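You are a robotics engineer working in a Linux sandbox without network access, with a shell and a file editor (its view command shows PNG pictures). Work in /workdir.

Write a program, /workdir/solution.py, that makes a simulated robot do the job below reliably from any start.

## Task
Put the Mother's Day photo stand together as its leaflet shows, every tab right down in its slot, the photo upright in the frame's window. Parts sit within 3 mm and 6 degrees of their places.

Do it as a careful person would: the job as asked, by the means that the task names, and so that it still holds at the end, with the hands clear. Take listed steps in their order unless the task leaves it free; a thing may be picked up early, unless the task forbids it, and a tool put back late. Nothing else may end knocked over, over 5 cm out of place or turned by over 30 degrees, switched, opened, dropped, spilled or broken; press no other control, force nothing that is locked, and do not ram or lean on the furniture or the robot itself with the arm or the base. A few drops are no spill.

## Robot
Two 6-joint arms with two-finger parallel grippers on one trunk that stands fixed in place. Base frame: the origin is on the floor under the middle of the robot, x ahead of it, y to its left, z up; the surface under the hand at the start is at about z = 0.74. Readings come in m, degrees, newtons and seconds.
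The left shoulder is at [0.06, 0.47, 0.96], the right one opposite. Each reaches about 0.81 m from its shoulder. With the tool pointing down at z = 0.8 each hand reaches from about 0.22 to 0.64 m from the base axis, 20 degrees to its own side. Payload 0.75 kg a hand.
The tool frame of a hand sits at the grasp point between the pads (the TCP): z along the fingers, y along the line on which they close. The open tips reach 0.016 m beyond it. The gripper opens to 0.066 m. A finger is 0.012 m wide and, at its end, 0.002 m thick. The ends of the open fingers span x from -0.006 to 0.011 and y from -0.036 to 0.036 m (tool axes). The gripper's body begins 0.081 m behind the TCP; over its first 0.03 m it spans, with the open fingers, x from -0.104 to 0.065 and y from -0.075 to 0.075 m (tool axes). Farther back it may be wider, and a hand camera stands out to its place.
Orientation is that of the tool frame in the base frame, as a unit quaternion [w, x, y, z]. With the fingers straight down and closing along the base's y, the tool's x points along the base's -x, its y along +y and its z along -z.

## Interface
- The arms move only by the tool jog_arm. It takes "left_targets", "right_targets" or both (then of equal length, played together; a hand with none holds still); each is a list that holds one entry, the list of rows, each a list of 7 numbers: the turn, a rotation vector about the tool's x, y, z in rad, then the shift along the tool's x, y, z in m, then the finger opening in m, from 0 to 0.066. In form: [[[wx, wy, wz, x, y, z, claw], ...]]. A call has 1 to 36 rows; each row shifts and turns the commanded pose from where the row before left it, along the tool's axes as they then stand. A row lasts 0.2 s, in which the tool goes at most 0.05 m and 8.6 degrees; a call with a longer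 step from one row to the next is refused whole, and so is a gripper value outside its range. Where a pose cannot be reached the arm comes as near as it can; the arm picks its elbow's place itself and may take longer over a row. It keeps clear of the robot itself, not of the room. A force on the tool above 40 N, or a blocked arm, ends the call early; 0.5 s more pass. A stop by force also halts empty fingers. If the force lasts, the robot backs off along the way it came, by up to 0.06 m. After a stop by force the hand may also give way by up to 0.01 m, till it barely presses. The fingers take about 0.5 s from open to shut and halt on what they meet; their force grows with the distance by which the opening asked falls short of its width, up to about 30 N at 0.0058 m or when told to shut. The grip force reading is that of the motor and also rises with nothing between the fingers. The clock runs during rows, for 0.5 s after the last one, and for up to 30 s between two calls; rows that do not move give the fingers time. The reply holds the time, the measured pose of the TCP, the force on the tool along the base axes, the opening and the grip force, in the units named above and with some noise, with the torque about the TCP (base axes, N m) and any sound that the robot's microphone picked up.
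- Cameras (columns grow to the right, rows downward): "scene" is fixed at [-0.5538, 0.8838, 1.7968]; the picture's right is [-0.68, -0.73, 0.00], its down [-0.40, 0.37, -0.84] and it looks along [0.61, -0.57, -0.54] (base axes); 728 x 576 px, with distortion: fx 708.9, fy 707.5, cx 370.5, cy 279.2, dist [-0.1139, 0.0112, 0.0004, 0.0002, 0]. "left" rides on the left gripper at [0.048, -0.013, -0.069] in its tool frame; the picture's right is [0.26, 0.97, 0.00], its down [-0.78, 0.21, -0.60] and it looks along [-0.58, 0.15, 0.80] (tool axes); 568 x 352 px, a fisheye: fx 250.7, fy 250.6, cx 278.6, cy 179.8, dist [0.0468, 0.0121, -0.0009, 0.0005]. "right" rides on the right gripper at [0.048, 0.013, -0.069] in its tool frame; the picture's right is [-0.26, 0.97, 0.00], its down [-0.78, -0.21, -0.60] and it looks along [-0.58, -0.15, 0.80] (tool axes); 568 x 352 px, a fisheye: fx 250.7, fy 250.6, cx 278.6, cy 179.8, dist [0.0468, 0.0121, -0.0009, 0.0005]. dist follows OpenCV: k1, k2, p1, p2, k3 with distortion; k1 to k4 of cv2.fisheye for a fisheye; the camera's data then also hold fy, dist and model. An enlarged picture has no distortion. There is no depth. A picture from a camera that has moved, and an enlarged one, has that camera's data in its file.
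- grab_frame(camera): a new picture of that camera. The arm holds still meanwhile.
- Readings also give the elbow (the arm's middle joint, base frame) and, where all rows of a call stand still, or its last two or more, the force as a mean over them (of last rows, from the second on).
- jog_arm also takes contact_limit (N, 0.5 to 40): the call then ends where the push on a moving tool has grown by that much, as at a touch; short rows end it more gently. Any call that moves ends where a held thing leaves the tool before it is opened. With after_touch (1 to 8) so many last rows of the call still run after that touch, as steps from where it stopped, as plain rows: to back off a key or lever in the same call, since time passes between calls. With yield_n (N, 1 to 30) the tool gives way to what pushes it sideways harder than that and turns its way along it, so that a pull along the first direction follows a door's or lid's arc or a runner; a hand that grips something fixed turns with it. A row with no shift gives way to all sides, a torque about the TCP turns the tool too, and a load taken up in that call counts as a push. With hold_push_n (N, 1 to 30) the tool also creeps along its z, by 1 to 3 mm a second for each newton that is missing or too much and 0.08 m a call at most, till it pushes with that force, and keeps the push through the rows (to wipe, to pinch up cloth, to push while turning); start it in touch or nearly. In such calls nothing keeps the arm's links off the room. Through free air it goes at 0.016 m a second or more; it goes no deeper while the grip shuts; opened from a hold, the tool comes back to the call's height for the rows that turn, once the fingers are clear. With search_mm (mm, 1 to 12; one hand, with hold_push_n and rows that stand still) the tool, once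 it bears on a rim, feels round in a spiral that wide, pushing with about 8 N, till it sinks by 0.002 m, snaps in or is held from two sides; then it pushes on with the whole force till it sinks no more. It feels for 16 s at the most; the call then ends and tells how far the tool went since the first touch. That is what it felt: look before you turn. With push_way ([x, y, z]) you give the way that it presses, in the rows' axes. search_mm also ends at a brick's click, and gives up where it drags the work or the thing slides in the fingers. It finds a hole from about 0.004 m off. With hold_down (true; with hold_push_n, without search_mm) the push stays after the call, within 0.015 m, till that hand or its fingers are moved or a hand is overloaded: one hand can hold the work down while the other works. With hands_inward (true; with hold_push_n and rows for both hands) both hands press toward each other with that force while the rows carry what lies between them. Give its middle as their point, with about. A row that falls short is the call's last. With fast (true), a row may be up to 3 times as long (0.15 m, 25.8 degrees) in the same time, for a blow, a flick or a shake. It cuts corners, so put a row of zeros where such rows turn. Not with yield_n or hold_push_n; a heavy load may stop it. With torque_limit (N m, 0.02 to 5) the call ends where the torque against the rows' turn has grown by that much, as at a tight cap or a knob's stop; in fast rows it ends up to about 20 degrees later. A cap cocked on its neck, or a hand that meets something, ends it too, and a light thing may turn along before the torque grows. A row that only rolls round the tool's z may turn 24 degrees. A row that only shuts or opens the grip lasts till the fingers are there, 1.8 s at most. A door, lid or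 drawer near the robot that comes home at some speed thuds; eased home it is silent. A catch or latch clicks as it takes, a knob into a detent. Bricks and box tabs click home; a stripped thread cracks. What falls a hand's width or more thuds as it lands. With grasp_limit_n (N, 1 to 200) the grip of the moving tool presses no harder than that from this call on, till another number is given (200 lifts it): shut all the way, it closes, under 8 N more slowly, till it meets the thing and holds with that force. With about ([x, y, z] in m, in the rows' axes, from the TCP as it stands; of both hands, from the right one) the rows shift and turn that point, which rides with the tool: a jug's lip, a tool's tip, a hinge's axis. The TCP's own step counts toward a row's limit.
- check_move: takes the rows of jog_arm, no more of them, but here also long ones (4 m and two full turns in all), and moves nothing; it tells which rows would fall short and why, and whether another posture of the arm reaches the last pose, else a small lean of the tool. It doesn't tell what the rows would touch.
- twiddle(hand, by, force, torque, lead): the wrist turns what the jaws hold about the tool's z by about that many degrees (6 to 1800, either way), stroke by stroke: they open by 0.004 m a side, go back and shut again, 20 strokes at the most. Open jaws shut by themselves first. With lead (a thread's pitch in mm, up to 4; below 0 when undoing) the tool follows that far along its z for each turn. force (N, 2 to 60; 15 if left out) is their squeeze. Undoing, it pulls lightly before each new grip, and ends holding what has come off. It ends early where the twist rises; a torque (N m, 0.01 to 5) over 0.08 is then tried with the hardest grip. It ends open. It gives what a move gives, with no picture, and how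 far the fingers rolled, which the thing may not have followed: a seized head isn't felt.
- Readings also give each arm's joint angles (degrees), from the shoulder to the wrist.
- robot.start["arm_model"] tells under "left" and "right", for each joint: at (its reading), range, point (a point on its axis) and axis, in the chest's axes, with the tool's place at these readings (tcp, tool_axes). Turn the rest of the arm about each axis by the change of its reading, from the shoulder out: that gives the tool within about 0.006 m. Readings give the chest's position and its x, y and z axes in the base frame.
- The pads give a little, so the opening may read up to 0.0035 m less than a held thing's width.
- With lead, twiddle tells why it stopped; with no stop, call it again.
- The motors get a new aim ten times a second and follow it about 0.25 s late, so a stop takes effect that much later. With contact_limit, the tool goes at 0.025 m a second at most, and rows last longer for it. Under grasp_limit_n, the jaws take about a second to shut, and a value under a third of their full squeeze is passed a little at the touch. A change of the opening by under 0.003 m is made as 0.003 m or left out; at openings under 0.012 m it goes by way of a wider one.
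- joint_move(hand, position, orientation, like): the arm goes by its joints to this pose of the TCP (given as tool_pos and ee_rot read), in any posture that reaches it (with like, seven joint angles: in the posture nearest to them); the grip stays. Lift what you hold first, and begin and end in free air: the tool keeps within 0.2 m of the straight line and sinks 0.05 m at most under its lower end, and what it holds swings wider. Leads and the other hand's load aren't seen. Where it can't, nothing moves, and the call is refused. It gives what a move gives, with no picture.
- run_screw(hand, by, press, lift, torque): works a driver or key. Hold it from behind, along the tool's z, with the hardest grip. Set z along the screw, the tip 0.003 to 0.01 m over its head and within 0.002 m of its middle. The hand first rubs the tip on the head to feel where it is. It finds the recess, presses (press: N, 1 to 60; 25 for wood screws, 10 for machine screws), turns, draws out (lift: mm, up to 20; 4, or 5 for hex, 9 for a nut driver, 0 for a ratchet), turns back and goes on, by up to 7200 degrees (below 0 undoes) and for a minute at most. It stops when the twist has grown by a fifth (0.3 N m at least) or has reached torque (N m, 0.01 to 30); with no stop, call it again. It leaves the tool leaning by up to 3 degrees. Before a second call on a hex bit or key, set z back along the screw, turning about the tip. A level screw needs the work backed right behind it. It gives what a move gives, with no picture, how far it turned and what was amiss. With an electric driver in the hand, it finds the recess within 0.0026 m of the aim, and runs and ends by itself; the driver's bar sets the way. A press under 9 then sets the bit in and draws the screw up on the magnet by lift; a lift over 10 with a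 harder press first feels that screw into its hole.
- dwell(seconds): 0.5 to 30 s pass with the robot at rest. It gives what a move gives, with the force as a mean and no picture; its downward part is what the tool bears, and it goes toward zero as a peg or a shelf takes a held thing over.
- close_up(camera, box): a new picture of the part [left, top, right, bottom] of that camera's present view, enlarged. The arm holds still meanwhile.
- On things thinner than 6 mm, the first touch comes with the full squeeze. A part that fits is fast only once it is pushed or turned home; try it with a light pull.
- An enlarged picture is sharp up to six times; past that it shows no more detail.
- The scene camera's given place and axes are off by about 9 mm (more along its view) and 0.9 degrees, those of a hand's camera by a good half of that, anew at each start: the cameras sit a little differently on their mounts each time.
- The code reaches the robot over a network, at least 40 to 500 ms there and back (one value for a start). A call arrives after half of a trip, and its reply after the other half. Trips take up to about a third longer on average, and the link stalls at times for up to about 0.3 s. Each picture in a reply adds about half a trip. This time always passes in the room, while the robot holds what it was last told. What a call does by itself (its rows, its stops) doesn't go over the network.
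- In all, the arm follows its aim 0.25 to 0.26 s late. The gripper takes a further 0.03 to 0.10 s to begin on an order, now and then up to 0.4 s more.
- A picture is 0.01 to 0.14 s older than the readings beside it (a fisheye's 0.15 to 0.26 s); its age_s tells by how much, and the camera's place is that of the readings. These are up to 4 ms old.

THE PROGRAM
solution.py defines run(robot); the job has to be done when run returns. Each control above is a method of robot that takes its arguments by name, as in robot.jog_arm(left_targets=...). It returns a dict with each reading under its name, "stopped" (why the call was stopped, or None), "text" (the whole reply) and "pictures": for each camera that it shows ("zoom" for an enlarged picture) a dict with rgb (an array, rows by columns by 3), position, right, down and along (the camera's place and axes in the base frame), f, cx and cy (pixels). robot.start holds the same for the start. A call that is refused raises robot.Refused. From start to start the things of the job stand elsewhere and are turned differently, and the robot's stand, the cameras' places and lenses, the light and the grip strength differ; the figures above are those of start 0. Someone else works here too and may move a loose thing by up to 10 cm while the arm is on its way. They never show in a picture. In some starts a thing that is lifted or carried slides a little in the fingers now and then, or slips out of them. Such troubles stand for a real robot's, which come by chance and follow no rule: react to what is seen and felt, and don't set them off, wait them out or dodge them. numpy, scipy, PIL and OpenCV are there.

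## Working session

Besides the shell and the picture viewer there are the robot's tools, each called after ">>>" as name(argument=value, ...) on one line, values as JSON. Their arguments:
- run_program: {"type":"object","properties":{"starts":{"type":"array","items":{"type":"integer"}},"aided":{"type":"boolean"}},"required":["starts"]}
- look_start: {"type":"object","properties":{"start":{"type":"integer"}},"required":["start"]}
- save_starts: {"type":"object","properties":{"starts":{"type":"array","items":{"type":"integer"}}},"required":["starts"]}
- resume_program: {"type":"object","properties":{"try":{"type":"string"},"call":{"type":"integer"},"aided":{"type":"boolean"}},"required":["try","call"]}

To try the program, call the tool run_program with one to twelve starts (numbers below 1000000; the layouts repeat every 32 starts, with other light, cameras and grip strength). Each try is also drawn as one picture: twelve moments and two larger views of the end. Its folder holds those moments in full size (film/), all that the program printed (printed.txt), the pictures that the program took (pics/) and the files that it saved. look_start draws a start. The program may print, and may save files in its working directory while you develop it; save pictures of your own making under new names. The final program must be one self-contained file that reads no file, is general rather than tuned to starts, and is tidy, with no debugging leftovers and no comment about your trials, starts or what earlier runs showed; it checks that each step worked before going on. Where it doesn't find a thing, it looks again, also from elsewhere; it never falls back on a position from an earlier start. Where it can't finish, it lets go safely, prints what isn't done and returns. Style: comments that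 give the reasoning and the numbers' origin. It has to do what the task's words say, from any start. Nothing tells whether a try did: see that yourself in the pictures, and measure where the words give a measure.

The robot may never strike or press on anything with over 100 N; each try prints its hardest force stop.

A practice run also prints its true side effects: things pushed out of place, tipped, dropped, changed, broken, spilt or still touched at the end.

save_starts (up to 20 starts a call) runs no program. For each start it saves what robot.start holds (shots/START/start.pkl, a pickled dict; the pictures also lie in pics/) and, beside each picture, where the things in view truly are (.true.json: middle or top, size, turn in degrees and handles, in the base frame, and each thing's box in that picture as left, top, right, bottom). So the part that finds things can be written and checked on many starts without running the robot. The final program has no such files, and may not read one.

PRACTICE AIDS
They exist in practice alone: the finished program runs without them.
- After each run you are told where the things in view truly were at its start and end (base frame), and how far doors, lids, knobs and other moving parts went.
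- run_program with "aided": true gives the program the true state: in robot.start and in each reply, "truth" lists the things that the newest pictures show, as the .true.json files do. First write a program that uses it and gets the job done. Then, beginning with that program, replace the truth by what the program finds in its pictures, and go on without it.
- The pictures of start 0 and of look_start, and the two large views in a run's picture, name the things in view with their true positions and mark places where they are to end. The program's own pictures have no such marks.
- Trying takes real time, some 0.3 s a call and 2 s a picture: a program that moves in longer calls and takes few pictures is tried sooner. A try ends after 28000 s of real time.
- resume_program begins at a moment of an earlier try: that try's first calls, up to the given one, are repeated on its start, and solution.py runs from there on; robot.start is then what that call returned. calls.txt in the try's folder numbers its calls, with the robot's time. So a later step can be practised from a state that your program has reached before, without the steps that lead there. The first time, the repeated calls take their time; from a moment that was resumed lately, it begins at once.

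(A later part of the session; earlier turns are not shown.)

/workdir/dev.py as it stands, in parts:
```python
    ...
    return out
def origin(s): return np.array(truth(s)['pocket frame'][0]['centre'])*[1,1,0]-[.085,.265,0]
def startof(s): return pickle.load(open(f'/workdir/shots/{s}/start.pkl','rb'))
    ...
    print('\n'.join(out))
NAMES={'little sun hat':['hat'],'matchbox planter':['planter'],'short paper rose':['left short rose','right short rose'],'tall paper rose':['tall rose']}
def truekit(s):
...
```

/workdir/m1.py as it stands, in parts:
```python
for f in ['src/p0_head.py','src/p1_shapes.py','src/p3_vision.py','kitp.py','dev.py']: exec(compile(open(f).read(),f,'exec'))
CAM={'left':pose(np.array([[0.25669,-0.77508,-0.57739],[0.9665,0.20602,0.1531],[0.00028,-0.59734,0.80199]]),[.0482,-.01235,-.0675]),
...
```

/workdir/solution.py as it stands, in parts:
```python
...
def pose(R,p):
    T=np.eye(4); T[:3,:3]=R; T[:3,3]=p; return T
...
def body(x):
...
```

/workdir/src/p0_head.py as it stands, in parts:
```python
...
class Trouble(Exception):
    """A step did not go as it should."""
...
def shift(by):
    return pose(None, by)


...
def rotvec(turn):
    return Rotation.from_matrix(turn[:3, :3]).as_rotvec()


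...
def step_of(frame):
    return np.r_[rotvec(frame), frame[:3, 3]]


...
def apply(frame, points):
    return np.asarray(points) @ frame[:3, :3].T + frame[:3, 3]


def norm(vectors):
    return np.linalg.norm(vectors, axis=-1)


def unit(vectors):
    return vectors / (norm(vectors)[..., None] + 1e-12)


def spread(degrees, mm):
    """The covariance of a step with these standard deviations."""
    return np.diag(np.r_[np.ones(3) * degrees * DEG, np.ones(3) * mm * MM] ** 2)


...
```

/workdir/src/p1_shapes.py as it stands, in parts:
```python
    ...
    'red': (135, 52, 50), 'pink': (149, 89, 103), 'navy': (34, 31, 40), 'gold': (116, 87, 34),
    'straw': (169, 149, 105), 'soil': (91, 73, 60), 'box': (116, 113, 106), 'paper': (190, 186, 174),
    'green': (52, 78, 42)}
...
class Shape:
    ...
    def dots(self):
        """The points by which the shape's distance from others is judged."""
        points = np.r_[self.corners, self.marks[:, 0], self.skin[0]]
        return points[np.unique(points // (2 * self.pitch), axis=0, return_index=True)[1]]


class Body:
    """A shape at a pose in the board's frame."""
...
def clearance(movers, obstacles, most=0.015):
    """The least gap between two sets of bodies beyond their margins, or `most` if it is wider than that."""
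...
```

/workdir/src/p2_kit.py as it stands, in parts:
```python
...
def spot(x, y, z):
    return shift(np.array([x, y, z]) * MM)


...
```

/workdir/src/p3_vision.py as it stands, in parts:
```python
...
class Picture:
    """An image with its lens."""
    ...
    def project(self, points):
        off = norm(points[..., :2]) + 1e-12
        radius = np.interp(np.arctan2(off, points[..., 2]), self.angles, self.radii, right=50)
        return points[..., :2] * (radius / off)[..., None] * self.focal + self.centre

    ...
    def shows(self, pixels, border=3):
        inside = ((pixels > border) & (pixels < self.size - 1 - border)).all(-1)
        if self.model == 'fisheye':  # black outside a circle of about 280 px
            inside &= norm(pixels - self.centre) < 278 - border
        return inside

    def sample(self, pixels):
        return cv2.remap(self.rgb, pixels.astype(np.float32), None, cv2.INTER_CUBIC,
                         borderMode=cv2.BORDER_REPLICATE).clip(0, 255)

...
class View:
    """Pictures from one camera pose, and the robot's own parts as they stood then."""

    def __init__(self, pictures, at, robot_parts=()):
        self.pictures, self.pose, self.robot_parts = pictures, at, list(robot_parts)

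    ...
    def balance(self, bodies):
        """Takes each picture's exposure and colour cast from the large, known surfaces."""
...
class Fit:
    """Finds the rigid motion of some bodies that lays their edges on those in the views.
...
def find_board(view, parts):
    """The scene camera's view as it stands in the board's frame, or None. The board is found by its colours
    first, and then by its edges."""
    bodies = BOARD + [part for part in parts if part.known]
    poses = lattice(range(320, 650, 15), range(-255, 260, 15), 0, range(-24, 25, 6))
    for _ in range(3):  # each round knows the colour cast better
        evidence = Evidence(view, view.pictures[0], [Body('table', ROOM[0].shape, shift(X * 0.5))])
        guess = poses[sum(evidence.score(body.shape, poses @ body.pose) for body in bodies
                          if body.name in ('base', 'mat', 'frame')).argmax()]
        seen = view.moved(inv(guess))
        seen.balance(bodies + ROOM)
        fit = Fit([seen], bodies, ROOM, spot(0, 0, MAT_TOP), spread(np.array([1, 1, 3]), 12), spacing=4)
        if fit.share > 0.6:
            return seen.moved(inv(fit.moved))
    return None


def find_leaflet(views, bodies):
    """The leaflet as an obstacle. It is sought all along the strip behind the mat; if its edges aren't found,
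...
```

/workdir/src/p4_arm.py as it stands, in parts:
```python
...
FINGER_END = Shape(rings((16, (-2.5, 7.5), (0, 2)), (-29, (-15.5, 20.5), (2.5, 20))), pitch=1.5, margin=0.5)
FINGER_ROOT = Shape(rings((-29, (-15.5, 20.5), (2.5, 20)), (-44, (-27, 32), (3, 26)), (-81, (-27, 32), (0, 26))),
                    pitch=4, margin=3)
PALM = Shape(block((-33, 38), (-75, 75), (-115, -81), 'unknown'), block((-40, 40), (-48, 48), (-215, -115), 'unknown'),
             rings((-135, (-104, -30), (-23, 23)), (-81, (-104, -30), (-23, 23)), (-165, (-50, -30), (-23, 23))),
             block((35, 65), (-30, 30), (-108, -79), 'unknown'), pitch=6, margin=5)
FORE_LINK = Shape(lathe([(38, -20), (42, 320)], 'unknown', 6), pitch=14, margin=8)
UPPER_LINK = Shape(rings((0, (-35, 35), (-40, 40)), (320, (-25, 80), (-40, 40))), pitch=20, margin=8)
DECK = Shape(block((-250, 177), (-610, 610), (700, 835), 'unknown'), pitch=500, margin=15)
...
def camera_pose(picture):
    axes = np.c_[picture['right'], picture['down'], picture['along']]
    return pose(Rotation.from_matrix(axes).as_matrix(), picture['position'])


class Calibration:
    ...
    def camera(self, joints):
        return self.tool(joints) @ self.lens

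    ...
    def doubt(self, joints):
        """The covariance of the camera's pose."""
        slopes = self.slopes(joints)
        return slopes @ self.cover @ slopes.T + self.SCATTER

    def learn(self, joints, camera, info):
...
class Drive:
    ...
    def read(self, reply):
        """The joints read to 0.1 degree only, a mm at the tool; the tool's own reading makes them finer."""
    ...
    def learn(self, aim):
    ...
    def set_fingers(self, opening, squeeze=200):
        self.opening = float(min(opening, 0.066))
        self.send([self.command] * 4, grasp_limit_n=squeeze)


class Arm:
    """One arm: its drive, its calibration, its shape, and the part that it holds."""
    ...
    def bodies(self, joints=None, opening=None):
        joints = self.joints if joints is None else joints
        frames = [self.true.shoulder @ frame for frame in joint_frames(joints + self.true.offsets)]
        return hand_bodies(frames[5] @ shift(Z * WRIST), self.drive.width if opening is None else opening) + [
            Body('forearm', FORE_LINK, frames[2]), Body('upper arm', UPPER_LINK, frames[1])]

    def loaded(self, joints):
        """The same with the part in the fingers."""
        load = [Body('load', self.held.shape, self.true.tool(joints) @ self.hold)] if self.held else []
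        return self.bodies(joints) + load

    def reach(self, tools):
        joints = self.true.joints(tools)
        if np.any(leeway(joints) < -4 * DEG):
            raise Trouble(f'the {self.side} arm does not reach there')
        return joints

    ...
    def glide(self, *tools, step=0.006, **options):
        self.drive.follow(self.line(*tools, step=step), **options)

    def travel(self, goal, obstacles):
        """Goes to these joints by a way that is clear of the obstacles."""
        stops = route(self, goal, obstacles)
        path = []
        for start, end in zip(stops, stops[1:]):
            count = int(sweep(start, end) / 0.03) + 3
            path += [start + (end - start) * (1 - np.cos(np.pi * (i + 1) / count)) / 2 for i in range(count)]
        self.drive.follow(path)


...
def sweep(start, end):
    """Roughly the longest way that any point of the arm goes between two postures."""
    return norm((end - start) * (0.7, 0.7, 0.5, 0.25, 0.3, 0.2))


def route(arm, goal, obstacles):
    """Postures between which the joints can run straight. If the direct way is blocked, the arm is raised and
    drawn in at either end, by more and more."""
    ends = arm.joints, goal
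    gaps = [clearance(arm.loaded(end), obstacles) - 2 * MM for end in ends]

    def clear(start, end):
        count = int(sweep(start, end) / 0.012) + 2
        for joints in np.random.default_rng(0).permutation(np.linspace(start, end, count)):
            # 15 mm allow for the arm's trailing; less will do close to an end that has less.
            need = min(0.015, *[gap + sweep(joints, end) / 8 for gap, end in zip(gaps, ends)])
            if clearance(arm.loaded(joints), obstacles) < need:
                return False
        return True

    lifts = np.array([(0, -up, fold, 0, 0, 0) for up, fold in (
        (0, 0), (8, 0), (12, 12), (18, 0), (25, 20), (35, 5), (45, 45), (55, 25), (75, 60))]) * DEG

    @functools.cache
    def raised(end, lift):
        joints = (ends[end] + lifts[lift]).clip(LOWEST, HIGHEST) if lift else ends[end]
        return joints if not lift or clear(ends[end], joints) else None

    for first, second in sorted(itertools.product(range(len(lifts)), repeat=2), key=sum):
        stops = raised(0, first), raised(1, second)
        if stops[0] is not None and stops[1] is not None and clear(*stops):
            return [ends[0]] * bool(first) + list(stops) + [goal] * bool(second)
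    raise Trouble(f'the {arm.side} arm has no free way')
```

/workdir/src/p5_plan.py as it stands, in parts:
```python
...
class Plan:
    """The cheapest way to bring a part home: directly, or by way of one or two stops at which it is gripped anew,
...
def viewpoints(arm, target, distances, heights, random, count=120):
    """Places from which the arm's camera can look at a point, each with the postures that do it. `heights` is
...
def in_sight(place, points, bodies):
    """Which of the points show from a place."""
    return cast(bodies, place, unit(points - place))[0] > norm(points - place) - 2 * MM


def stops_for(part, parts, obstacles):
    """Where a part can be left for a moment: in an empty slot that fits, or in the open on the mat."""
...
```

```bash
cd /workdir && python3 - <<'E'
s=open('src/p4_arm.py').read()
s=s.replace('''    def travel(self, goal, obstacles):''','''    def caution(self, joints):
        """How far to keep off things: the arm trails its path, and its calibration may be off."""
        return 0.012 + 2 * np.sqrt(np.trace(self.true.doubt(joints)[3:, 3:]))

    def travel(self, goal, obstacles):''')
s=s.replace('''    ends = arm.joints, goal
    gaps = [clearance(arm.loaded(end), obstacles) - 2 * MM for end in ends]
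''','''    ends, caution = (arm.joints, goal), arm.caution(goal)
    gaps = [clearance(arm.loaded(end), obstacles, caution) - 2 * MM for end in ends]
''')
s=s.replace('''            # 15 mm allow for the arm's trailing; less will do close to an end that has less.
            need = min(0.015, *[gap + sweep(joints, end) / 8 for gap, end in zip(gaps, ends)])
            if clearance(arm.loaded(joints), obstacles) < need:''','''            # Less room will do close to an end that has less.
            need = min(caution, *[gap + sweep(joints, end) / 8 for gap, end in zip(gaps, ends)])
            if clearance(arm.loaded(joints), obstacles, need) < need:''')
open('src/p4_arm.py','w').write(s)
s=open('src/p1_shapes.py').read()
s=s.replace("'paper': (190, 186, 174)","'paper': (200, 195, 181)")
open('src/p1_shapes.py','w').write(s)
E
cat > src/p6_bench.py <<'E'


# ---------------------------------------------------------------- looking

PARKED = np.array([0, -25, 115, 0, 70, 0]) * DEG  # drawn in and high up, beside the mat

# Places (x, y) that each hand looks at in turn. The first ones have many edges round them.
SURVEY = {'left': [(0, 60), (-40, 200), (-60, 0), (70, 130), (-140, 120), (70, 20), (-130, 300), (-20, -60)],
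          'right': [(0, -100), (-50, -230), (-60, -20), (70, -130), (-140, -150), (40, -360), (-130, -370), (-20, 50)]}


class Bench:
    """What is known of the table, the parts and the arms, and the ways of looking at them."""

    def __init__(self, robot):
        self.robot, self.parts, self.random = robot, kit(), np.random.default_rng(0)
        self.place_robot(np.eye(4))

    def place_robot(self, board):
        self.arms = [Arm(self.robot, side, board) for side in ('left', 'right')]
        self.room = ROOM + [Body('deck', DECK, inv(board))]

    def other(self, arm):
        return self.arms[arm is self.arms[0]]

    def things(self, *without):
        """All that stands still."""
        held = [arm.held for arm in self.arms]
        return BOARD + self.room + [part for part in self.parts if part.known and part not in (*held, *without)]

    def obstacles(self, arm, *without):
        other = self.other(arm)
        return self.things(*without) + other.loaded(other.joints)

    def go(self, arm, postures, more=()):
        """Takes the first of the postures that has room and a free way to it."""
        obstacles = self.obstacles(arm) + list(more)
        roomy = (joints for joints in postures
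                 if clearance(arm.loaded(joints), obstacles, 0.1) > arm.caution(joints))
        for joints in itertools.islice(roomy, 8):
            stops = route(arm, joints, obstacles)
            if stops:
                return arm.travel(stops)
        raise Trouble(f'the {arm.side} arm has no free way')

    def go_to(self, arm, tool):
        stops = route(arm, arm.reach(tool), self.obstacles(arm))
        if not stops:
            raise Trouble(f'the {arm.side} arm has no free way')
        arm.travel(stops)

    def park(self, arm):
        if sweep(arm.joints, PARKED) > 0.05:
            self.go(arm, [PARKED])

    def find_room(self):
        """Finds the board and the leaflet, to a few cm, with the scene camera."""
        data = self.robot.start['pictures']['scene']
        for _ in range(3):
            view = View([Picture(data)], camera_pose(data), self.arms[0].bodies() + self.arms[1].bodies() + self.room[-1:])
            seen = find_board(view, self.parts)
            if seen:
                board = view.pose @ inv(seen.pose)  # any tilt in this is the camera's
                self.place_robot(pose(rot(rotvec(board) * Z), apply(board, Z * MAT_TOP * MM) * (1, 1, 0)))
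                self.room += find_leaflet([seen], self.things())
                return
            data = self.robot.grab_frame(camera='scene')['pictures']['scene']
        raise Trouble('the board was not found')

    def look(self, arm, points=None, again=None):
        """A view from a hand's camera, with a close-up of the points if there are any. The camera finds its own
        pose from the board's edges, and the arm's calibration learns from that. `again` is an earlier view from
        the same place, which saves the wide picture."""
        other = self.other(arm)
        robot_parts = arm.loaded(arm.joints) + other.loaded(other.joints)
        view = View([], arm.true.camera(arm.joints), robot_parts[:4] + robot_parts[7:])
        if again:
            view.pose, wide = again.pose, again.wide
        else:
            wide = Picture(self.robot.grab_frame(camera=arm.side)['pictures'][arm.side])
            view.pictures = [wide]
            fit = self.find_camera(view, 2 * arm.true.doubt(arm.joints))
        view.wide = wide
        box = points is not None and wide.box_round(apply(inv(view.pose), points))
        if box:
            view.pictures.append(Picture(self.robot.close_up(camera=arm.side, box=box)['pictures']['zoom']))
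            view.pictures[-1].tint = wide.tint
            fit = self.find_camera(view, spread(0.2, 0.8))
        if not again and fit.share > 0.55:
            arm.true.learn(arm.joints, view.pose, fit.info)
        view.robot_parts = [body for body in view.robot_parts if body.name != 'load']
        return view

    def find_camera(self, view, doubt):
        view.balance(self.things())
        fit = Fit([view], BOARD, self.things(), view.pose, doubt, rules=True)
        if fit.share > 0.55:
            view.pose = inv(fit.moved) @ view.pose
        return fit

    def survey(self):
        """Looks the table over with both hands, in the postures about which their calibration knows least."""
        views = [self.look(arm) for arm in self.arms]
        unseen = [Body('loose parts', ROOM[0].shape, shift(Z * 0.09))]  # a rose on end is that high
        for arm in self.arms:
            self.park(self.other(arm))
            for x, y in SURVEY[arm.side]:
                places = viewpoints(arm, spot(x, y, MAT_TOP)[:3, 3], (0.2, 0.36), (45, 90), self.random, 60)
                postures = [self.random.choice(postures) for _, postures in places]
                self.go(arm, sorted(postures, key=lambda joints: -np.linalg.det(arm.true.doubt(joints))), unseen)
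                views.append(self.look(arm))
        return views

    def measure(self, part, views, degrees, mm):
        """Fits the part's pose to the views, from a guess that is about this good."""
        spin = degrees if len(part.kind.turns) <= 2 else 0.01
        fit = Fit(views, [part], self.things(), part.pose @ shift(part.kind.middle),
                  spread(np.array([degrees, degrees, spin]), mm), spacing=5)
        if fit.share > 0.5:
            part.put(fit.moved @ part.pose)
        return fit

    def watch(self, arm, target, points, bodies, more):
        """Brings the arm's camera to where it sees most of the points, from the side."""
        own = self.other(arm).true.camera(self.other(arm).joints)[:3, 3]
        rated = []
        for place, postures in viewpoints(arm, target, (0.13, 0.36), (8, 50), self.random, 200):
            shown = np.mean([np.sqrt(in_sight(place, some, bodies).mean()) for some in points])
            across = norm(np.cross(unit(own - target), unit(place - target)))
            merit = 3 * shown + 0.7 * across - 2 * norm(place - target)
            rated += [(merit - 0.3 * sweep(joints, PARKED), joints) for joints in postures]
        self.go(arm, [joints for _, joints in sorted(rated, key=lambda pair: -pair[0])], more)
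E
python3 - <<'E'
s=open('/workdir/src/p4_arm.py').read()
s=s.replace('''    def travel(self, goal, obstacles):
        """Goes to these joints by a way that is clear of the obstacles."""
        stops = route(self, goal, obstacles)
''','''    def travel(self, stops):
        """Runs the joints from each of these postures to the next, easing off and in."""
''').replace("    raise Trouble(f'the {arm.side} arm has no free way')","    return None")
open('/workdir/src/p4_arm.py','w').write(s)
s=open('/workdir/src/p3_vision.py').read()
s=s.replace('''    def sample(self, pixels):''','''    def box_round(self, points):
        """The square for a close-up of the points, or None if they don't show. A sixth of the width is the
        smallest that still adds detail."""
        pixels = self.project(points)
        pixels = pixels[self.shows(pixels)]
        if not len(pixels):
            return None
        half = np.clip(np.ptp(pixels, axis=0).max() / 2 + 8, self.size[0] / 12, 110)
        middle = ((pixels.min(0) + pixels.max(0)) / 2).clip(half, self.size - half)
        return [int(value) for value in (*(middle - half), *(middle + half))]

    def sample(self, pixels):''')
open('/workdir/src/p3_vision.py','w').write(s)
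E
cat > src/p7_job.py <<'E'


# ---------------------------------------------------------------- the job

class Job(Bench):
    """Picks and puts."""

    def pick(self, part, leg):
        arm = leg.arm
        self.park(self.other(arm))
        tool = part.pose @ leg.turns[0] @ leg.grip.tool
        arm.drive.set_fingers(leg.openings[0])
        self.go_to(arm, shift(Z * 0.04) @ tool)
        view = self.look(arm, apply(part.pose, part.shape.corners))
        self.measure(part, [view], 1, 0.3 if part.racked else 1.5)
        tool = part.pose @ leg.turns[0] @ leg.grip.tool
        arm.glide(shift(Z * 0.015) @ tool)
        note('pick above', (arm.tool - shift(Z * 0.015) @ tool)[:3, 3] / MM)  #D
        arm.glide(tool, step=0.004)
        note('pick at', (arm.tool - tool)[:3, 3] / MM, rotvec(inv(tool) @ arm.tool) / DEG)  #D
        arm.drive.set_fingers(0, part.kind.squeeze)
        note('shut', arm.drive.width / MM, leg.grip.width / MM, (arm.tool - tool)[:3, 3] / MM)  #D
        if not -4 * MM < arm.drive.width - leg.grip.width < 2 * MM:
            raise Trouble(f'the {part.name} is not between the fingers')
        arm.held, arm.hold, part.racked, part.socket = part, inv(arm.tool) @ part.pose, False, None
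        arm.glide(shift(Z * 0.04) @ arm.tool, step=0.004)
        note('lifted', arm.drive.width / MM, (arm.tool - tool)[:3, 3] / MM)  #D

    def sight(self, part, socket, arm, earlier=None):
        """Looks at the part's lower end and its socket with both hands' cameras."""
        if arm.held:
            part.put(arm.tool @ arm.hold)
        corners = part.shape.corners.clip(None, (1, 1, 0.05))
        points = np.r_[apply(part.pose, corners), socket.pose()[:3, 3] + np.r_[np.eye(3), -np.eye(3)] * 0.025]
        views = [self.look(self.other(arm), points, earlier and earlier[0]), self.look(arm, points)]
        before = part.pose  #D
        fit = self.measure(part, views, 2.5, 2)
        note('part', fit.share, fit.count, step_of(inv(before) @ part.pose) / UNITS, 'in socket', step_of(inv(socket.pose()) @ part.pose) / UNITS)  #D
        if isinstance(socket.host, Part):
            before = socket.host.pose  #D
            fit = self.measure(socket.host, views, 1, 1.5)
            note('host', fit.share, fit.count, step_of(inv(before) @ socket.host.pose) / UNITS)  #D
        if arm.held:
            arm.hold = inv(arm.tool) @ part.pose
        return views

    def put(self, part, leg):
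        arm, socket, kind = leg.arm, leg.socket, part.kind

        def tool(sunk, aside=0.0):
            return shift(-X * aside) @ socket.pose(sunk) @ leg.turns[1] @ inv(leg.turns[0]) @ inv(arm.hold)

        def miss():
            return step_of(inv(socket.pose() @ leg.turns[1] @ inv(leg.turns[0])) @ arm.tool @ arm.hold)

        self.go_to(arm, tool(-0.03, 2 * kind.aside))
        arm.glide(tool(-0.012, kind.aside / 2), step=0.004)
        note('hover', miss() / UNITS)  #D
        ahead = [body for sunk in (-0.04, kind.carry) for body in arm.bodies(arm.true.joints(tool(sunk)))]
        end = part.shape.dots[part.shape.dots[:, 2] < 0.012]
        points = [apply(arm.tool @ arm.hold, end[::len(end) // 20 + 1]), apply(socket.pose(), end[::len(end) // 20 + 1] * (1, 1, 0))]
        self.watch(self.other(arm), socket.pose(-0.01)[:3, 3], points, self.things() + arm.loaded(arm.joints), ahead)
        views = self.sight(part, socket, arm)
        for attempt in range(8):
            arm.glide(tool(-0.004), step=0.002)
            note('near', miss() / UNITS, arm.drive.force)  #D
            arm.glide(tool(0.006), step=0.002, free=False)
            note('peck', miss() / UNITS, arm.drive.force)  #D
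            views = self.sight(part, socket, arm, views)
            if miss()[5] < -3 * MM:
                break
            arm.glide(tool(-0.012), step=0.004)
            views = self.sight(part, socket, arm, views)
        else:
            raise Trouble(f'the {part.name} does not go in')
        arm.glide(tool(kind.carry + 0.003), step=0.003, free=False)
        note('sunk', miss() / UNITS, arm.drive.force)  #D
        self.sight(part, socket, arm, views)
        arm.drive.set_fingers(leg.openings[1])
        arm.held, part.socket = None, socket
        arm.glide(shift(Z * 0.04) @ arm.tool, step=0.004)
        part.put(socket.pose(kind.depth) @ leg.turns[1])
        self.sight(part, socket, arm, views)

    def mount(self, part):
        obstacles = self.things(part)
        plan = Plan(part, stops_for(part, self.parts, obstacles), self.arms, obstacles)
        note('PLAN', part.name, plan.cost, [leg.arm.side for leg in plan.legs])  #D
        for leg in plan.legs:
            self.pick(part, leg)
            self.put(part, leg)


def run(robot):
    job = Job(robot)
    job.find_room()
    job.survey()
    use_truth(job)  #D
    for part in job.parts:
        checkpoint(job)  #D
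        job.mount(part)
E
cat > src/z_dev.py <<'E'

# ---- development wrapper
import pickle, time, os, traceback
np.set_printoptions(precision=2, suppress=True, linewidth=200)
UNITS = np.r_[[DEG] * 3, [MM] * 3]
NOTES, LOG, STATE = [], [], {'pic': 0}
def note(*a):
    NOTES.append(f'[{len(LOG)}] ' + ' '.join(f'{x:.2f}' if isinstance(x, float) else str(x) for x in a))
class Rec:
    def __init__(s, robot): s.r, s.start, s.Refused = robot, robot.start, robot.Refused; s.see(robot.start)
    def see(s, r):
        for t in r.get('truth') or []:
            l = STATE.setdefault('truth', {}).setdefault(t['name'], [])
            if all(norm(np.subtract(t['centre'], u['centre'])) > .005 for u in l): l.append(t)
    def __getattr__(s, n):
        def f(**k):
            r = getattr(s.r, n)(**k); o = dict(r); s.see(r)
            o['pictures'] = {c: {a: b for a, b in v.items() if a != 'rgb'} for c, v in (r.get('pictures') or {}).items()}
            LOG.append((n, k, o))
            for v in (r.get('pictures') or {}).values(): v['id'] = len(LOG)
            return r
        return f
_pi = Picture.__init__
def _pinit(s, data): _pi(s, data); s.id = data.get('id', 0)
Picture.__init__ = _pinit
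FITS = []
def _named(bodies): return [(b.name, SHAPES.index(b.shape), b.pose.copy()) for b in bodies]
SHAPES = [b.shape for b in BOARD + ROOM + kit()] + [LEAFLET, DECK, FINGER_END, FINGER_ROOT, PALM, FORE_LINK, UPPER_LINK]
_fi = Fit.__init__
def _finit(s, views, targets, others, frame, prior, *a, **k):
    rec = dict(call=len(LOG), views=[([(p.id, p.tint) for p in v.pictures], v.pose.copy(), _named(v.robot_parts)) for v in views],
               targets=_named(targets), others=_named([b for b in others if b not in targets]), frame=frame.copy(), prior=prior, a=a, k=k)
    _fi(s, views, targets, others, frame, prior, *a, **k)
    rec.update(share=s.share, count=s.count, step=s.step); FITS.append(rec)
    if targets is BOARD: note(f'   fit{len(FITS)-1} cam', s.share, s.count, s.step / UNITS)
    elif targets[0].name not in ('leaflet', 'base'): note(f'   fit{len(FITS)-1}', targets[0].name, s.share, s.count, s.step / UNITS)
Fit.__init__ = _finit
def use_truth(job):
    T = STATE.get('truth')
    if not T: return
    O = np.array(T['pocket frame'][0]['centre']) * [1, 1, 0] - [.085, .265, 0]; by = {p.name: p for p in job.parts}
    for n, l in {'little sun hat': ['hat'], 'matchbox planter': ['planter'], 'short paper rose': ['left short rose', 'right short rose'], 'tall paper rose': ['tall rose']}.items():
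        for m, t in zip(l, T.get(n, [])[-len(l):]):
            kind = by[m].kind; y = t['yaw'] * DEG
            R = rot(Z * (y - np.pi / 2)) @ rot(Y * t['tilt'] * DEG) if 'rose' in n else rot(Z * (y + np.pi / 2)) @ rot(Y * t['tilt'] * DEG * (t['tilt'] > 60)) if kind is PLANTER else np.eye(3)
            by[m].put(pose(R, np.array(t['centre']) - O - R @ kind.middle)); by[m].known = True
def _shared(): return [STATE['robot']] + SHAPES + BOARD + ROOM + [p.kind for p in kit()]
def checkpoint(job):
    sh = _shared()
    class P(pickle.Pickler):
        def persistent_id(s, o):
            if isinstance(o, type) and globals().get(o.__name__) is o: return o.__name__
            return next((i for i, x in enumerate(sh) if x is o), None)
    with open(f'state{len(LOG) + STATE.get("base", 0)}.pkl', 'wb') as f: P(f).dump(job)
    note('checkpoint', time.process_time())
_run = run
def run(robot):
    STATE['robot'] = Rec(robot); t0 = time.time()
    try: _run(STATE['robot'])
    except Exception: print(traceback.format_exc()[-500:])
    finally:
        open('notes.txt', 'w').write('\n'.join(NOTES) + '\n'); pickle.dump((LOG, FITS), open('log.pkl', 'wb'))
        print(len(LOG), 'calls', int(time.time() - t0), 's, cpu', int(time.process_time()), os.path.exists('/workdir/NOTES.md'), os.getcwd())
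E
cat > build.py <<'E'
import glob,sys,re
s=''.join(open(f).read() for f in sorted(glob.glob('/workdir/src/p[0-9]*.py')))
if 'final' in sys.argv: s=''.join(l for l in s.splitlines(True) if not l.rstrip().endswith('#D'))
else:
    s+=open('/workdir/src/z_dev.py').read()
    for f in sys.argv[1:]: s+=open(f).read()
compile(s,'solution.py','exec'); open('/workdir/solution.py','w').write(s); print(s.count('\n'),'lines')
E
python3 build.py
```

```text
1549 lines
```

>>> run_program(starts=[0], aided=true)

```text
start 0: the program ran to its end; ended at 505 s after 192 calls; force stops 0; side effects: none; picture: runs/013_start0/film.png
truly, at the start (base frame, m): pocket frame middle [0.587, 0.259, 0.831], turned -90.0 degrees; mounted photo middle [0.504, 0.259, 0.81], turned -90.0 degrees; heart crest middle [0.417, 0.259, 0.779], turned -90.0 degrees; sloping strut middle [0.571, -0.341, 0.799], turned -90.0 degrees; navy dress form middle [0.587, -0.241, 0.84], turned -90.0 degrees; little sun hat middle [0.399, -0.004, 0.757], turned -91.0 degrees; letter m middle [0.497, -0.206, 0.772], turned -90.0 degrees; letter o middle [0.497, -0.336, 0.773], turned -90.0 degrees; letter m middle [0.497, -0.271, 0.772], turned -90.0 degrees; matchbox planter middle [0.342, -0.16, 0.763], turned 150.0 degrees; short paper rose middle [0.538, -0.162, 0.758], turned 113.0 degrees; short paper rose middle [0.363, -0.051, 0.758], turned 59.0 degrees; tall paper rose middle [0.376, -0.331, 0.755], turned -25.0 degrees; photo stand project board middle [0.462, -0.006, 0.753], turned -90.0 degrees; slotted base middle [0.502, -0.006, 0.759], turned -90.0 degrees
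truly, at the end (base frame, m): pocket frame middle [0.512, 0.051, 0.838], turned -90.0 degrees; mounted photo middle [0.512, 0.051, 0.845], turned -90.0 degrees; heart crest middle [0.512, 0.053, 0.935], turned -90.0 degrees; sloping strut middle [0.537, 0.051, 0.805], turned -90.0 degrees; navy dress form middle [0.587, -0.241, 0.84], turned -90.0 degrees; little sun hat middle [0.399, -0.004, 0.757], turned -91.0 degrees; letter m middle [0.497, -0.206, 0.772], turned -90.0 degrees; letter o middle [0.497, -0.336, 0.773], turned -90.0 degrees; letter m middle [0.497, -0.271, 0.772], turned -90.0 degrees; matchbox planter middle [0.342, -0.16, 0.763], turned 150.0 degrees; short paper rose middle [0.538, -0.162, 0.758], turned 113.0 degrees; short paper rose middle [0.363, -0.051, 0.758], turned 59.0 degrees; tall paper rose middle [0.376, -0.331, 0.755], turned -25.0 degrees; slotted base middle [0.503, -0.004, 0.759], turned -90.0 degrees; photo stand project board middle [0.462, -0.006, 0.753], turned -90.0 degrees; photo stand leaflet middle [0.789, -0.055, 0.873], turned -84.0 degrees
run(STATE['robot'])
         ~~~~^^^^^^^^^^^^^^^^
  File "solution.py", line 1486, in run
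    job.mount(part)
    ~~~~~~~~~^^^^^^
  File "solution.py", line 1475, in mount
    self.pick(part, leg)
    ~~~~~~~~~^^^^^^^^^^^
  File "solution.py", line 1398, in pick
    self.go_to(arm, shift(Z * 0.04) @ tool)
    ~~~~~~~~~~^^^^^^^^^^^^^^^^^^^^^^^^^^^^^
  File "solution.py", line 1302, in go_to
    raise Trouble(f'the {arm.side} arm has no free way')
<run_path>.Trouble: the right arm has no free way

192 calls 498 s, cpu 16 True /workdir/runs/013_start0
```

```bash
cd /workdir && cat runs/013_start0/notes.txt | sed 's/  */ /g'; ls runs/013_start0 runs/013_start0/pics | head -30
```

```text
[1] fit13 cam 0.62 385 [-3.87 3.61 -0.29 3.64 2.81 13.54]
[2] fit14 cam 0.85 281 [-4.04 -0.29 -2.45 19.53 -1.52 -0.99]
[6] fit15 cam 0.68 558 [ 1.05 0.25 -0.51 -4.36 3.63 1.47]
[8] fit16 cam 0.85 389 [ 0.2 -0.04 0. -0.14 2.08 1.59]
[11] fit17 cam 0.87 557 [ 0.05 -0.01 -0.14 -1.04 0.88 -0.9 ]
[14] fit18 cam 0.85 403 [-0.12 -0. -0.05 1.55 -0.82 0.06]
[17] fit19 cam 0.86 451 [ 0. 0.17 0.18 -0.17 -0.38 -0.49]
[19] fit20 cam 0.85 537 [ 0.01 0.03 -0.09 -0.63 -0.16 0.05]
[22] fit21 cam 0.79 256 [-0.08 0.06 -0.06 0.22 0.04 0.24]
[26] fit22 cam 0.83 616 [ 0.01 -0. -0.01 0.01 -0.06 -0.27]
[31] fit23 cam 0.59 565 [-0.6 -0.39 -1.38 6.3 -3.46 0.53]
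[35] fit24 cam 0.70 426 [-0.51 -0.36 0.24 3.48 -5.59 -4.89]
[39] fit25 cam 0.83 540 [-0.17 0.27 0.1 -1.2 -1.64 0.7 ]
[42] fit26 cam 0.83 441 [ 0.02 0.12 0.06 1.08 -0.35 0.01]
[45] fit27 cam 0.84 427 [ 0.07 -0.02 0.09 0.62 0.09 0.32]
[48] fit28 cam 0.90 403 [ 0.05 -0.02 -0.02 -0.14 -0.62 -0.36]
[51] fit29 cam 0.89 333 [ 0.01 0.06 -0.05 0.28 -0.42 -0.3 ]
[54] fit30 cam 0.85 601 [ 0.08 0.01 -0.08 -0.17 0.94 0.09]
[54] checkpoint 4.29
[54] PLAN strut 2.43 ['right']
[58] fit31 cam 0.90 137 [-0.02 0.05 -0.04 0.37 0.2 -0.11]
[59] fit32 cam 0.85 282 [0.01 0.08 0.1 0.08 0.44 0.08]
[59] fit33 strut 0.94 181 [ 0.03 0.08 -0.7 0.45 -0.07 -0.03]
[60] pick above [-0.57 0.12 0.5 ]
[61] pick at [-1.73 -1.29 -0.96] [-0.18 -0.19 0.22]
[62] shut 5.80 6.70 [-1.73 -1.18 -0.95]
[63] lifted 5.80 [-2.08 -1.49 37.35]
[66] hover [-0.41 0.06 -0.27 0.69 -2.91 8.77]
[69] fit34 cam 0.75 390 [ 0.02 0.1 -0.1 -0.2 0.46 -0.12]
[70] fit35 cam 0.83 647 [-0.06 0.06 -0.02 0.26 0.49 -0.41]
[71] fit36 cam 0.90 163 [-0.01 -0.04 -0.02 -0.24 0.16 0.02]
[72] fit37 cam 0.89 165 [ 0.01 -0. -0.01 0.05 0.05 -0.02]
[72] fit38 strut 0.81 224 [ 0.14 -0.1 -0.7 -0.67 -0.64 -0.03]
[72] part 0.81 224 [ 0.14 -0.1 -0.7 -0.59 -0.53 -0.03] in socket [-0.27 -0.04 -0.97 0.1 -3.44 8.75]
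[73] near [-0.22 0.16 -0.13 -0.42 -0.75 0.36] [2. 2.6 1. ]
[74] peck [-0.04 -0.31 -0.02 0.7 0.49 -0.94] [-3.6 -5.2 4.8]
[75] fit39 cam 0.98 239 [ 0.07 -0.01 -0.05 0.31 0.29 0.02]
[76] fit40 cam 0.92 225 [-0. 0. -0.03 -0.03 0.25 0.2 ]
[77] fit41 cam 0.92 170 [ 0.01 -0. -0. 0.07 0.05 0.02]
[77] fit42 strut 0.82 167 [-0.68 -0.65 0.86 0.86 -1.35 0.09]
[77] part 0.82 167 [-0.68 -0.65 0.86 1.42 -1.9 0.11] in socket [-0.72 -0.96 0.84 2.12 -1.42 -0.83]
[79] fit43 cam 0.97 311 [ 0. -0.02 -0.03 0.12 0.19 -0.12]
[80] fit44 cam 0.88 153 [-0.01 -0.01 -0.1 -0.28 0.15 -0.03]
[81] fit45 cam 0.89 156 [ 0.01 0. -0.01 -0.06 0.11 -0.06]
[81] fit46 strut 0.83 175 [-0.71 -0.09 0.22 0.42 -0.75 -0.73]
[81] part 0.83 175 [-0.71 -0.09 0.22 0.51 -1.35 -0.72] in socket [-0.28 -0.2 0.09 0.38 -0.67 15.06]
[82] near [-0.48 0.18 -0.21 -0.5 -2.13 0.64] [-5.9 -9.5 1.2]
[83] peck [-0.06 -0.18 -0.03 1.3 -0.67 -4.64] [0.1 2.8 1.8]
[84] fit47 cam 0.98 245 [-0.03 -0.05 -0.02 0.97 -0.05 -0.58]
[85] fit48 cam 0.89 168 [ 0.02 0.03 0.04 0.32 0.14 -0.21]
[86] fit49 cam 0.89 170 [ 0.02 0. -0. -0.08 0.07 0.01]
[86] fit50 strut 0.84 167 [-0.23 -0.03 0.2 -0.71 0.29 0.58]
[86] part 0.84 167 [-0.23 -0.03 0.2 -0.69 0.09 0.58] in socket [-0.3 -0.2 0.17 0.6 -0.57 -4.07]
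[87] sunk [ 0.08 -0.25 0.02 1.47 -0.29 -12.9 ] [-3.9 -5.2 2.9]
[88] fit51 cam 0.98 243 [ 0.01 -0.07 -0.03 0.56 0.03 -0.2 ]
[89] fit52 cam 0.91 178 [ 0.02 0.01 -0.04 -0.05 -0.1 -0.02]
[90] fit53 cam 0.92 175 [ 0.01 -0. 0. -0. 0.09 0.03]
[90] fit54 strut 0.83 151 [ 0.64 0.22 -0.01 -0.65 0.11 0.13]
[90] part 0.83 151 [ 0.64 0.22 -0.01 -0.84 0.65 0.13] in socket [ 0.72 -0.02 0.02 0.62 0.36 -12.77]
[93] fit55 cam 0.98 237 [-0. -0.07 -0.02 0.65 0.13 -0.34]
[94] fit56 cam 0.90 210 [-0.04 -0.03 0.04 -1.02 -0.39 0.48]
[95] fit57 cam 0.94 307 [ 0.02 0.09 0.02 -0.48 0.26 -0.07]
[95] fit58 strut 0.90 305 [ 0.02 -0.38 -0.76 0.54 0.04 -0.07]
[95] part 0.90 305 [ 0.02 -0.38 -0.76 0.87 0.05 -0.06] in socket [ 0.02 -0.38 -0.76 0.87 0.05 -13.06]
[95] checkpoint 7.95
[95] PLAN frame 0.52 ['left']
[101] fit59 cam 0.87 287 [-0.04 0.18 0.03 -0.36 0.63 0.48]
[102] fit60 cam 0.80 669 [-0.1 0.07 -0.05 0.08 -0.16 0.19]
[102] fit61 frame 0.86 439 [-0.23 -0.25 -0.06 -0.03 -0.15 0.63]
[103] pick above [-0.31 1.16 0.33]
[104] pick at [ 0.13 1.09 -0.45] [ 0.2 -0.07 0.31]
[105] shut 9.30 10.50 [ 0.13 1.09 -0.76]
[106] lifted 9.30 [-0.24 1.81 39.87]
[108] hover [ 0.23 -0.12 -0.11 -3.22 1.92 11.94]
[111] fit62 cam 0.86 367 [ 0.04 -0.11 -0.18 0.38 0.5 1.64]
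[112] fit63 cam 0.81 542 [ 0.07 -0.02 0.19 0.42 0.68 -0.07]
[113] fit64 cam 0.89 192 [-0.04 0.07 -0.02 -0.76 -0. -0.1 ]
[114] fit65 cam 0.82 257 [ 0. 0.06 -0.01 0.23 -0.43 -0.1 ]
[114] fit66 frame 0.96 334 [ 0.1 -0.24 0.24 -0.1 -0.68 -0.91]
[114] part 0.96 334 [ 0.1 -0.24 0.24 0.24 -0.53 -0.91] in socket [ 0.33 -0.37 0.13 -2.97 1.4 11.03]
[115] near [ 0.14 -0.08 -0. 1.26 1.36 4.01] [-5.8 3.1 -0.3]
[116] peck [ 0.15 0.02 0.1 0.83 1.13 -5.49] [ 0.9 -1. 1.4]
[117] fit67 cam 0.88 135 [-0.02 -0.03 -0.08 0.42 0.16 0.21]
[118] fit68 cam 0.85 197 [-0.06 0.03 -0.01 -0.7 0.1 0.04]
[119] fit69 cam 0.81 274 [ 0.06 0.05 0.04 0.13 -0.62 -0.34]
[119] fit70 frame 0.97 292 [-0.42 0.02 0.15 -0.27 0.11 -0.63]
[119] part 0.97 292 [-0.42 0.02 0.15 -0.29 -0.49 -0.63] in socket [-0.26 0.03 0.24 0.54 0.65 -6.13]
[120] sunk [ -0.45 -0.01 0.54 1.71 -0.35 -13.66] [2. 1.9 8.4]
[121] fit71 cam 0.90 140 [-0.05 -0.15 0.03 -0.13 -0.02 0.57]
[122] fit72 cam 0.82 213 [-0.05 0.05 -0.02 -0.71 0.02 0.16]
[123] fit73 cam 0.81 279 [ 0.01 0.1 0.13 -0.65 -0.62 -0.43]
[123] fit74 frame 0.92 320 [ 0.29 0.51 -0.16 -1.21 -0.36 1.27]
[123] part 0.92 320 [ 0.29 0.51 -0.16 -1.94 0.05 1.28] in socket [ -0.17 0.5 0.37 -0.22 -0.3 -12.39]
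[126] fit75 cam 0.84 116 [-0.07 -0.13 0.01 -0.16 0.14 0.33]
[127] fit76 cam 0.86 315 [-0.07 -0. 0.05 -0.64 0.73 0.08]
[128] fit77 cam 0.81 477 [-0.01 0.03 0.13 -0.61 0.74 -0.64]
[128] fit78 frame 0.99 411 [-0.02 0.15 0.16 -0.11 -0.35 0.31]
[128] part 0.99 411 [-0.02 0.15 0.16 -0.32 -0.39 0.31] in socket [ -0.02 0.15 0.16 -0.32 -0.39 -12.69]
[128] checkpoint 10.78
[128] PLAN photo 0.45 ['left']
[133] fit79 cam 0.84 353 [-0.04 0.02 -0.21 -0.49 0.15 0.15]
[134] fit80 cam 0.68 641 [ 0.03 -0.09 -0.06 1.43 -0.16 -0.52]
[134] fit81 photo 0.46 176 [-0.16 1.42 -0.21 0.12 0.02 -0.02]
[135] pick above [-0.2 0.4 0.88]
[136] pick at [0.22 0.47 1.23] [0.06 0.16 0.18]
[137] shut 1.30 2.40 [0.31 0.47 1.13]
[138] lifted 1.30 [ 1.02 1.97 40.58]
[140] hover [ 0.11 -0.03 -0.04 1.91 0.94 11.53]
[142] fit82 cam 0.76 116 [ 0.11 -0.06 -0.04 -0.14 -0.24 0.04]
[143] fit83 cam 0.79 190 [-0.03 -0.01 -0. 0.17 0.1 0.35]
[144] fit84 cam 0.99 160 [-0.02 -0.02 0.01 -0.18 0.07 -0.05]
[145] fit85 cam 0.78 303 [-0.01 0.03 0.03 -0.36 0.19 -0.32]
[145] fit86 photo 0.80 295 [ 0.09 -0.16 0.21 -0.13 -0.52 0.06]
[145] part 0.80 295 [ 0.09 -0.16 0.21 0.05 -0.43 0.06] in socket [ 0.2 -0.2 0.17 1.96 0.51 11.59]
[145] fit87 frame 0.98 355 [-0.01 -0.34 -0.08 0.95 0.63 0.36]
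[145] host 0.98 355 [-0.01 -0.34 -0.08 1.44 0.62 0.36]
[146] near [ 0.2 -0.08 0.22 0.2 1.01 3.97] [ 7.6 -5.3 -0.4]
[147] peck [ 0.4 -0.16 -0.01 1.16 1.57 -6.75] [ 0.8 -0.8 1.9]
[148] fit88 cam 0.61 61 [ 0. -0.01 -0.01 -0.08 -0.01 0.01]
[149] fit89 cam 0.99 180 [-0.02 0.04 0.03 -0.11 0.07 0.01]
[150] fit90 cam 0.84 350 [-0.02 0.04 0.04 -0.44 0.06 -0.32]
[150] fit91 photo 0.97 217 [-0.05 -0.05 -0.04 0.08 0.05 0.08]
[150] part 0.97 217 [-0.05 -0.05 -0.04 0.13 -0. 0.08] in socket [ 0.35 -0.21 -0.05 1.29 1.56 -6.67]
[150] fit92 frame 0.57 278 [-0.09 0.36 -0.02 0.18 1.24 -0.15]
[150] host 0.57 278 [-0.09 0.36 -0.02 -0.33 1.1 -0.15]
[151] sunk [ -0.02 -0.02 0.05 -0.31 1.07 -93.75] [ 1. -1.9 1.8]
[152] fit93 cam 0.60 218 [ 0.01 0.1 0.02 0.08 -0.12 -0.52]
[153] fit94 cam 0.91 236 [-0.01 0.07 0.02 -0.32 0.13 0.13]
[154] fit95 cam 0.82 388 [-0.04 0.05 0.07 -0.55 -0.05 -0.5 ]
[154] fit96 photo 0.83 246 [ 0.44 -0.56 -0.05 0.23 -1.16 -0.69]
[154] part 0.83 246 [ 0.44 -0.56 -0.05 0.83 -0.69 -0.69] in socket [ 0.42 -0.58 0. 0.52 0.37 -94.43]
[154] fit97 frame 0.67 406 [-0.5 -0.19 -0.5 -0.59 -0.91 1.12]
[154] host 0.67 406 [-0.5 -0.19 -0.5 -0.33 -1.62 1.12]
[157] fit98 cam 0.50 329 [-0.02 0.1 0.04 -0.11 -0.3 -1.27]
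[158] fit99 cam 0.90 296 [-0.05 0.02 0.12 -0.7 0.56 -0.04]
[159] fit100 cam 0.88 399 [ 0.03 0.04 0.02 -0.23 0.91 -0.37]
[159] fit101 photo 0.98 91 [ 0.64 0.4 0.39 -0.29 -0.48 -0.42]
[159] part 0.98 91 [ 0.64 0.4 0.39 -0.72 0.21 -0.42] in socket [ 0.64 0.4 0.39 -0.72 0.21 -136.42]
[159] fit102 frame 1.00 640 [ 0.6 -0.08 0.27 -0.23 -0.07 -0.78]
[159] host 1.00 640 [ 0.6 -0.08 0.27 -0.12 0.78 -0.77]
[159] checkpoint 13.61
[159] PLAN heart crest 0.40 ['left']
[163] fit103 cam 0.81 484 [-0.07 -0.01 -0.05 0.03 0.23 0.02]
[164] fit104 cam 0.81 614 [-0.02 -0.06 -0.05 0.53 -0.19 -0.06]
[164] fit105 heart crest 0.93 366 [ 0.3 0.02 -0.04 -0.01 0.22 -0.13]
[165] pick above [2.26 0.92 2.88]
[166] pick at [0.5 0.5 1.14] [0.12 0.03 0.05]
[167] shut 5.10 6.00 [1.01 0.46 1.04]
[168] lifted 5.10 [ 1.79 1.62 40.91]
[170] hover [ 0.27 -0.26 0.21 1.84 2.23 11.73]
[172] fit106 cam 0.77 134 [ 0.09 -0.04 -0.05 -0.21 -0.18 0.24]
[173] fit107 cam 0.81 196 [ 0.03 -0.06 0.05 0.05 0.18 0.07]
[174] fit108 cam 0.98 178 [-0.02 0.01 0.07 -0.28 0.1 -0.05]
[175] fit109 cam 0.69 529 [ 0.05 0.2 -0. -1. -0.24 0.71]
[175] fit110 heart crest 0.70 411 [-0.27 -1. -0.23 0.25 -0.58 -0.33]
[175] part 0.70 411 [-0.27 -1. -0.23 0.71 -0.71 -0.32] in socket [-0. -1.26 -0.02 2.55 1.53 11.4 ]
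[175] fit111 frame 0.74 506 [ 0.06 -0.11 0.15 0.51 0.77 -0.53]
[175] host 0.74 506 [ 0.06 -0.11 0.15 0.67 0.86 -0.53]
[176] near [ 0.48 0.75 -0.14 -1.75 2.18 -1.19] [-6.1 4.1 -0.6]
[177] peck [ 0.17 0.14 -0.13 0.4 0.8 -8.2 ] [ 0.6 -1.6 0.7]
[178] fit112 cam 0.71 42 [-0. 0. -0.01 -0.03 -0.02 0. ]
[179] fit113 cam 0.92 208 [-0.02 -0.01 0.05 -0.47 0.08 0.22]
[180] fit114 cam 0.73 550 [ 0.04 0.22 0.04 -1.11 -0.67 0.82]
[180] fit115 heart crest 0.66 418 [-0.22 0.84 0.13 -0.54 -1.2 0.91]
[180] part 0.66 418 [-0.22 0.84 0.13 -0.93 -1.3 0.91] in socket [-0.05 0.98 0. -0.53 -0.5 -7.29]
[180] fit116 frame 0.48 420 [-0.78 0.33 -0.78 -0.87 0.14 0.46]
[180] host 0.48 420 [0. 0. 0. 0. 0. 0.]
[181] sunk [ -0.15 -0.26 0.09 1.01 0.28 -10.83] [ 7.4 -4.5 -0.1]
[182] fit117 cam 0.78 45 [-0.01 0.02 -0. 0. -0.01 -0.01]
[183] fit118 cam 0.90 220 [-0.03 0.04 0.01 -0.27 0.08 0.32]
[184] fit119 cam 0.70 526 [ 0. 0.18 0.03 -1.09 -0.54 0.16]
[184] fit120 heart crest 0.78 440 [ 0.06 -0.15 0.01 0.25 0.3 0.28]
[184] part 0.78 440 [ 0.06 -0.15 0.01 0.32 0.33 0.28] in socket [ -0.09 -0.41 0.09 1.33 0.61 -10.55]
[184] fit121 frame 0.58 430 [-0.28 0.71 -0.34 -0.03 -0.72 1.17]
[184] host 0.58 430 [-0.28 0.71 -0.34 -1.05 -1.11 1.18]
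[187] fit122 cam 0.82 33 [-0.01 0.23 0.08 0.43 0. -0.1 ]
[188] fit123 cam 0.90 281 [-0.06 -0.02 0.02 -0.44 0.43 -0.01]
[189] fit124 cam 0.77 593 [-0.05 0. 0.15 -0.31 0.67 -0.74]
[189] fit125 heart crest 0.72 604 [ 0.16 -0.38 0.57 -1.14 -0.46 -0.32]
[189] part 0.72 604 [ 0.16 -0.38 0.57 -0.96 -0.39 -0.32] in socket [ 0.16 -0.38 0.57 -0.96 -0.39 -11.32]
[189] fit126 frame 0.85 174 [ 0.5 -0.76 0.41 0.09 -3.98 0.23]
[189] host 0.85 174 [ 0.5 -0.76 0.41 1.17 -3.26 0.24]
[189] checkpoint 16.47
[189] PLAN dress form 0.57 ['right']
runs/013_start0:
calls.txt
film
film.png
log.pkl
notes.txt
pics
printed.txt
solution.py
state128.pkl
state159.pkl
state189.pkl
state54.pkl
state95.pkl

runs/013_start0/pics:
000_left.json
000_left.png
000_right.json
000_right.png
000_scene.json
000_scene.png
001_left.json
001_left.png
002_right.json
002_right.png
008_left.json
008_left.png
011_left.json
011_left.png
```

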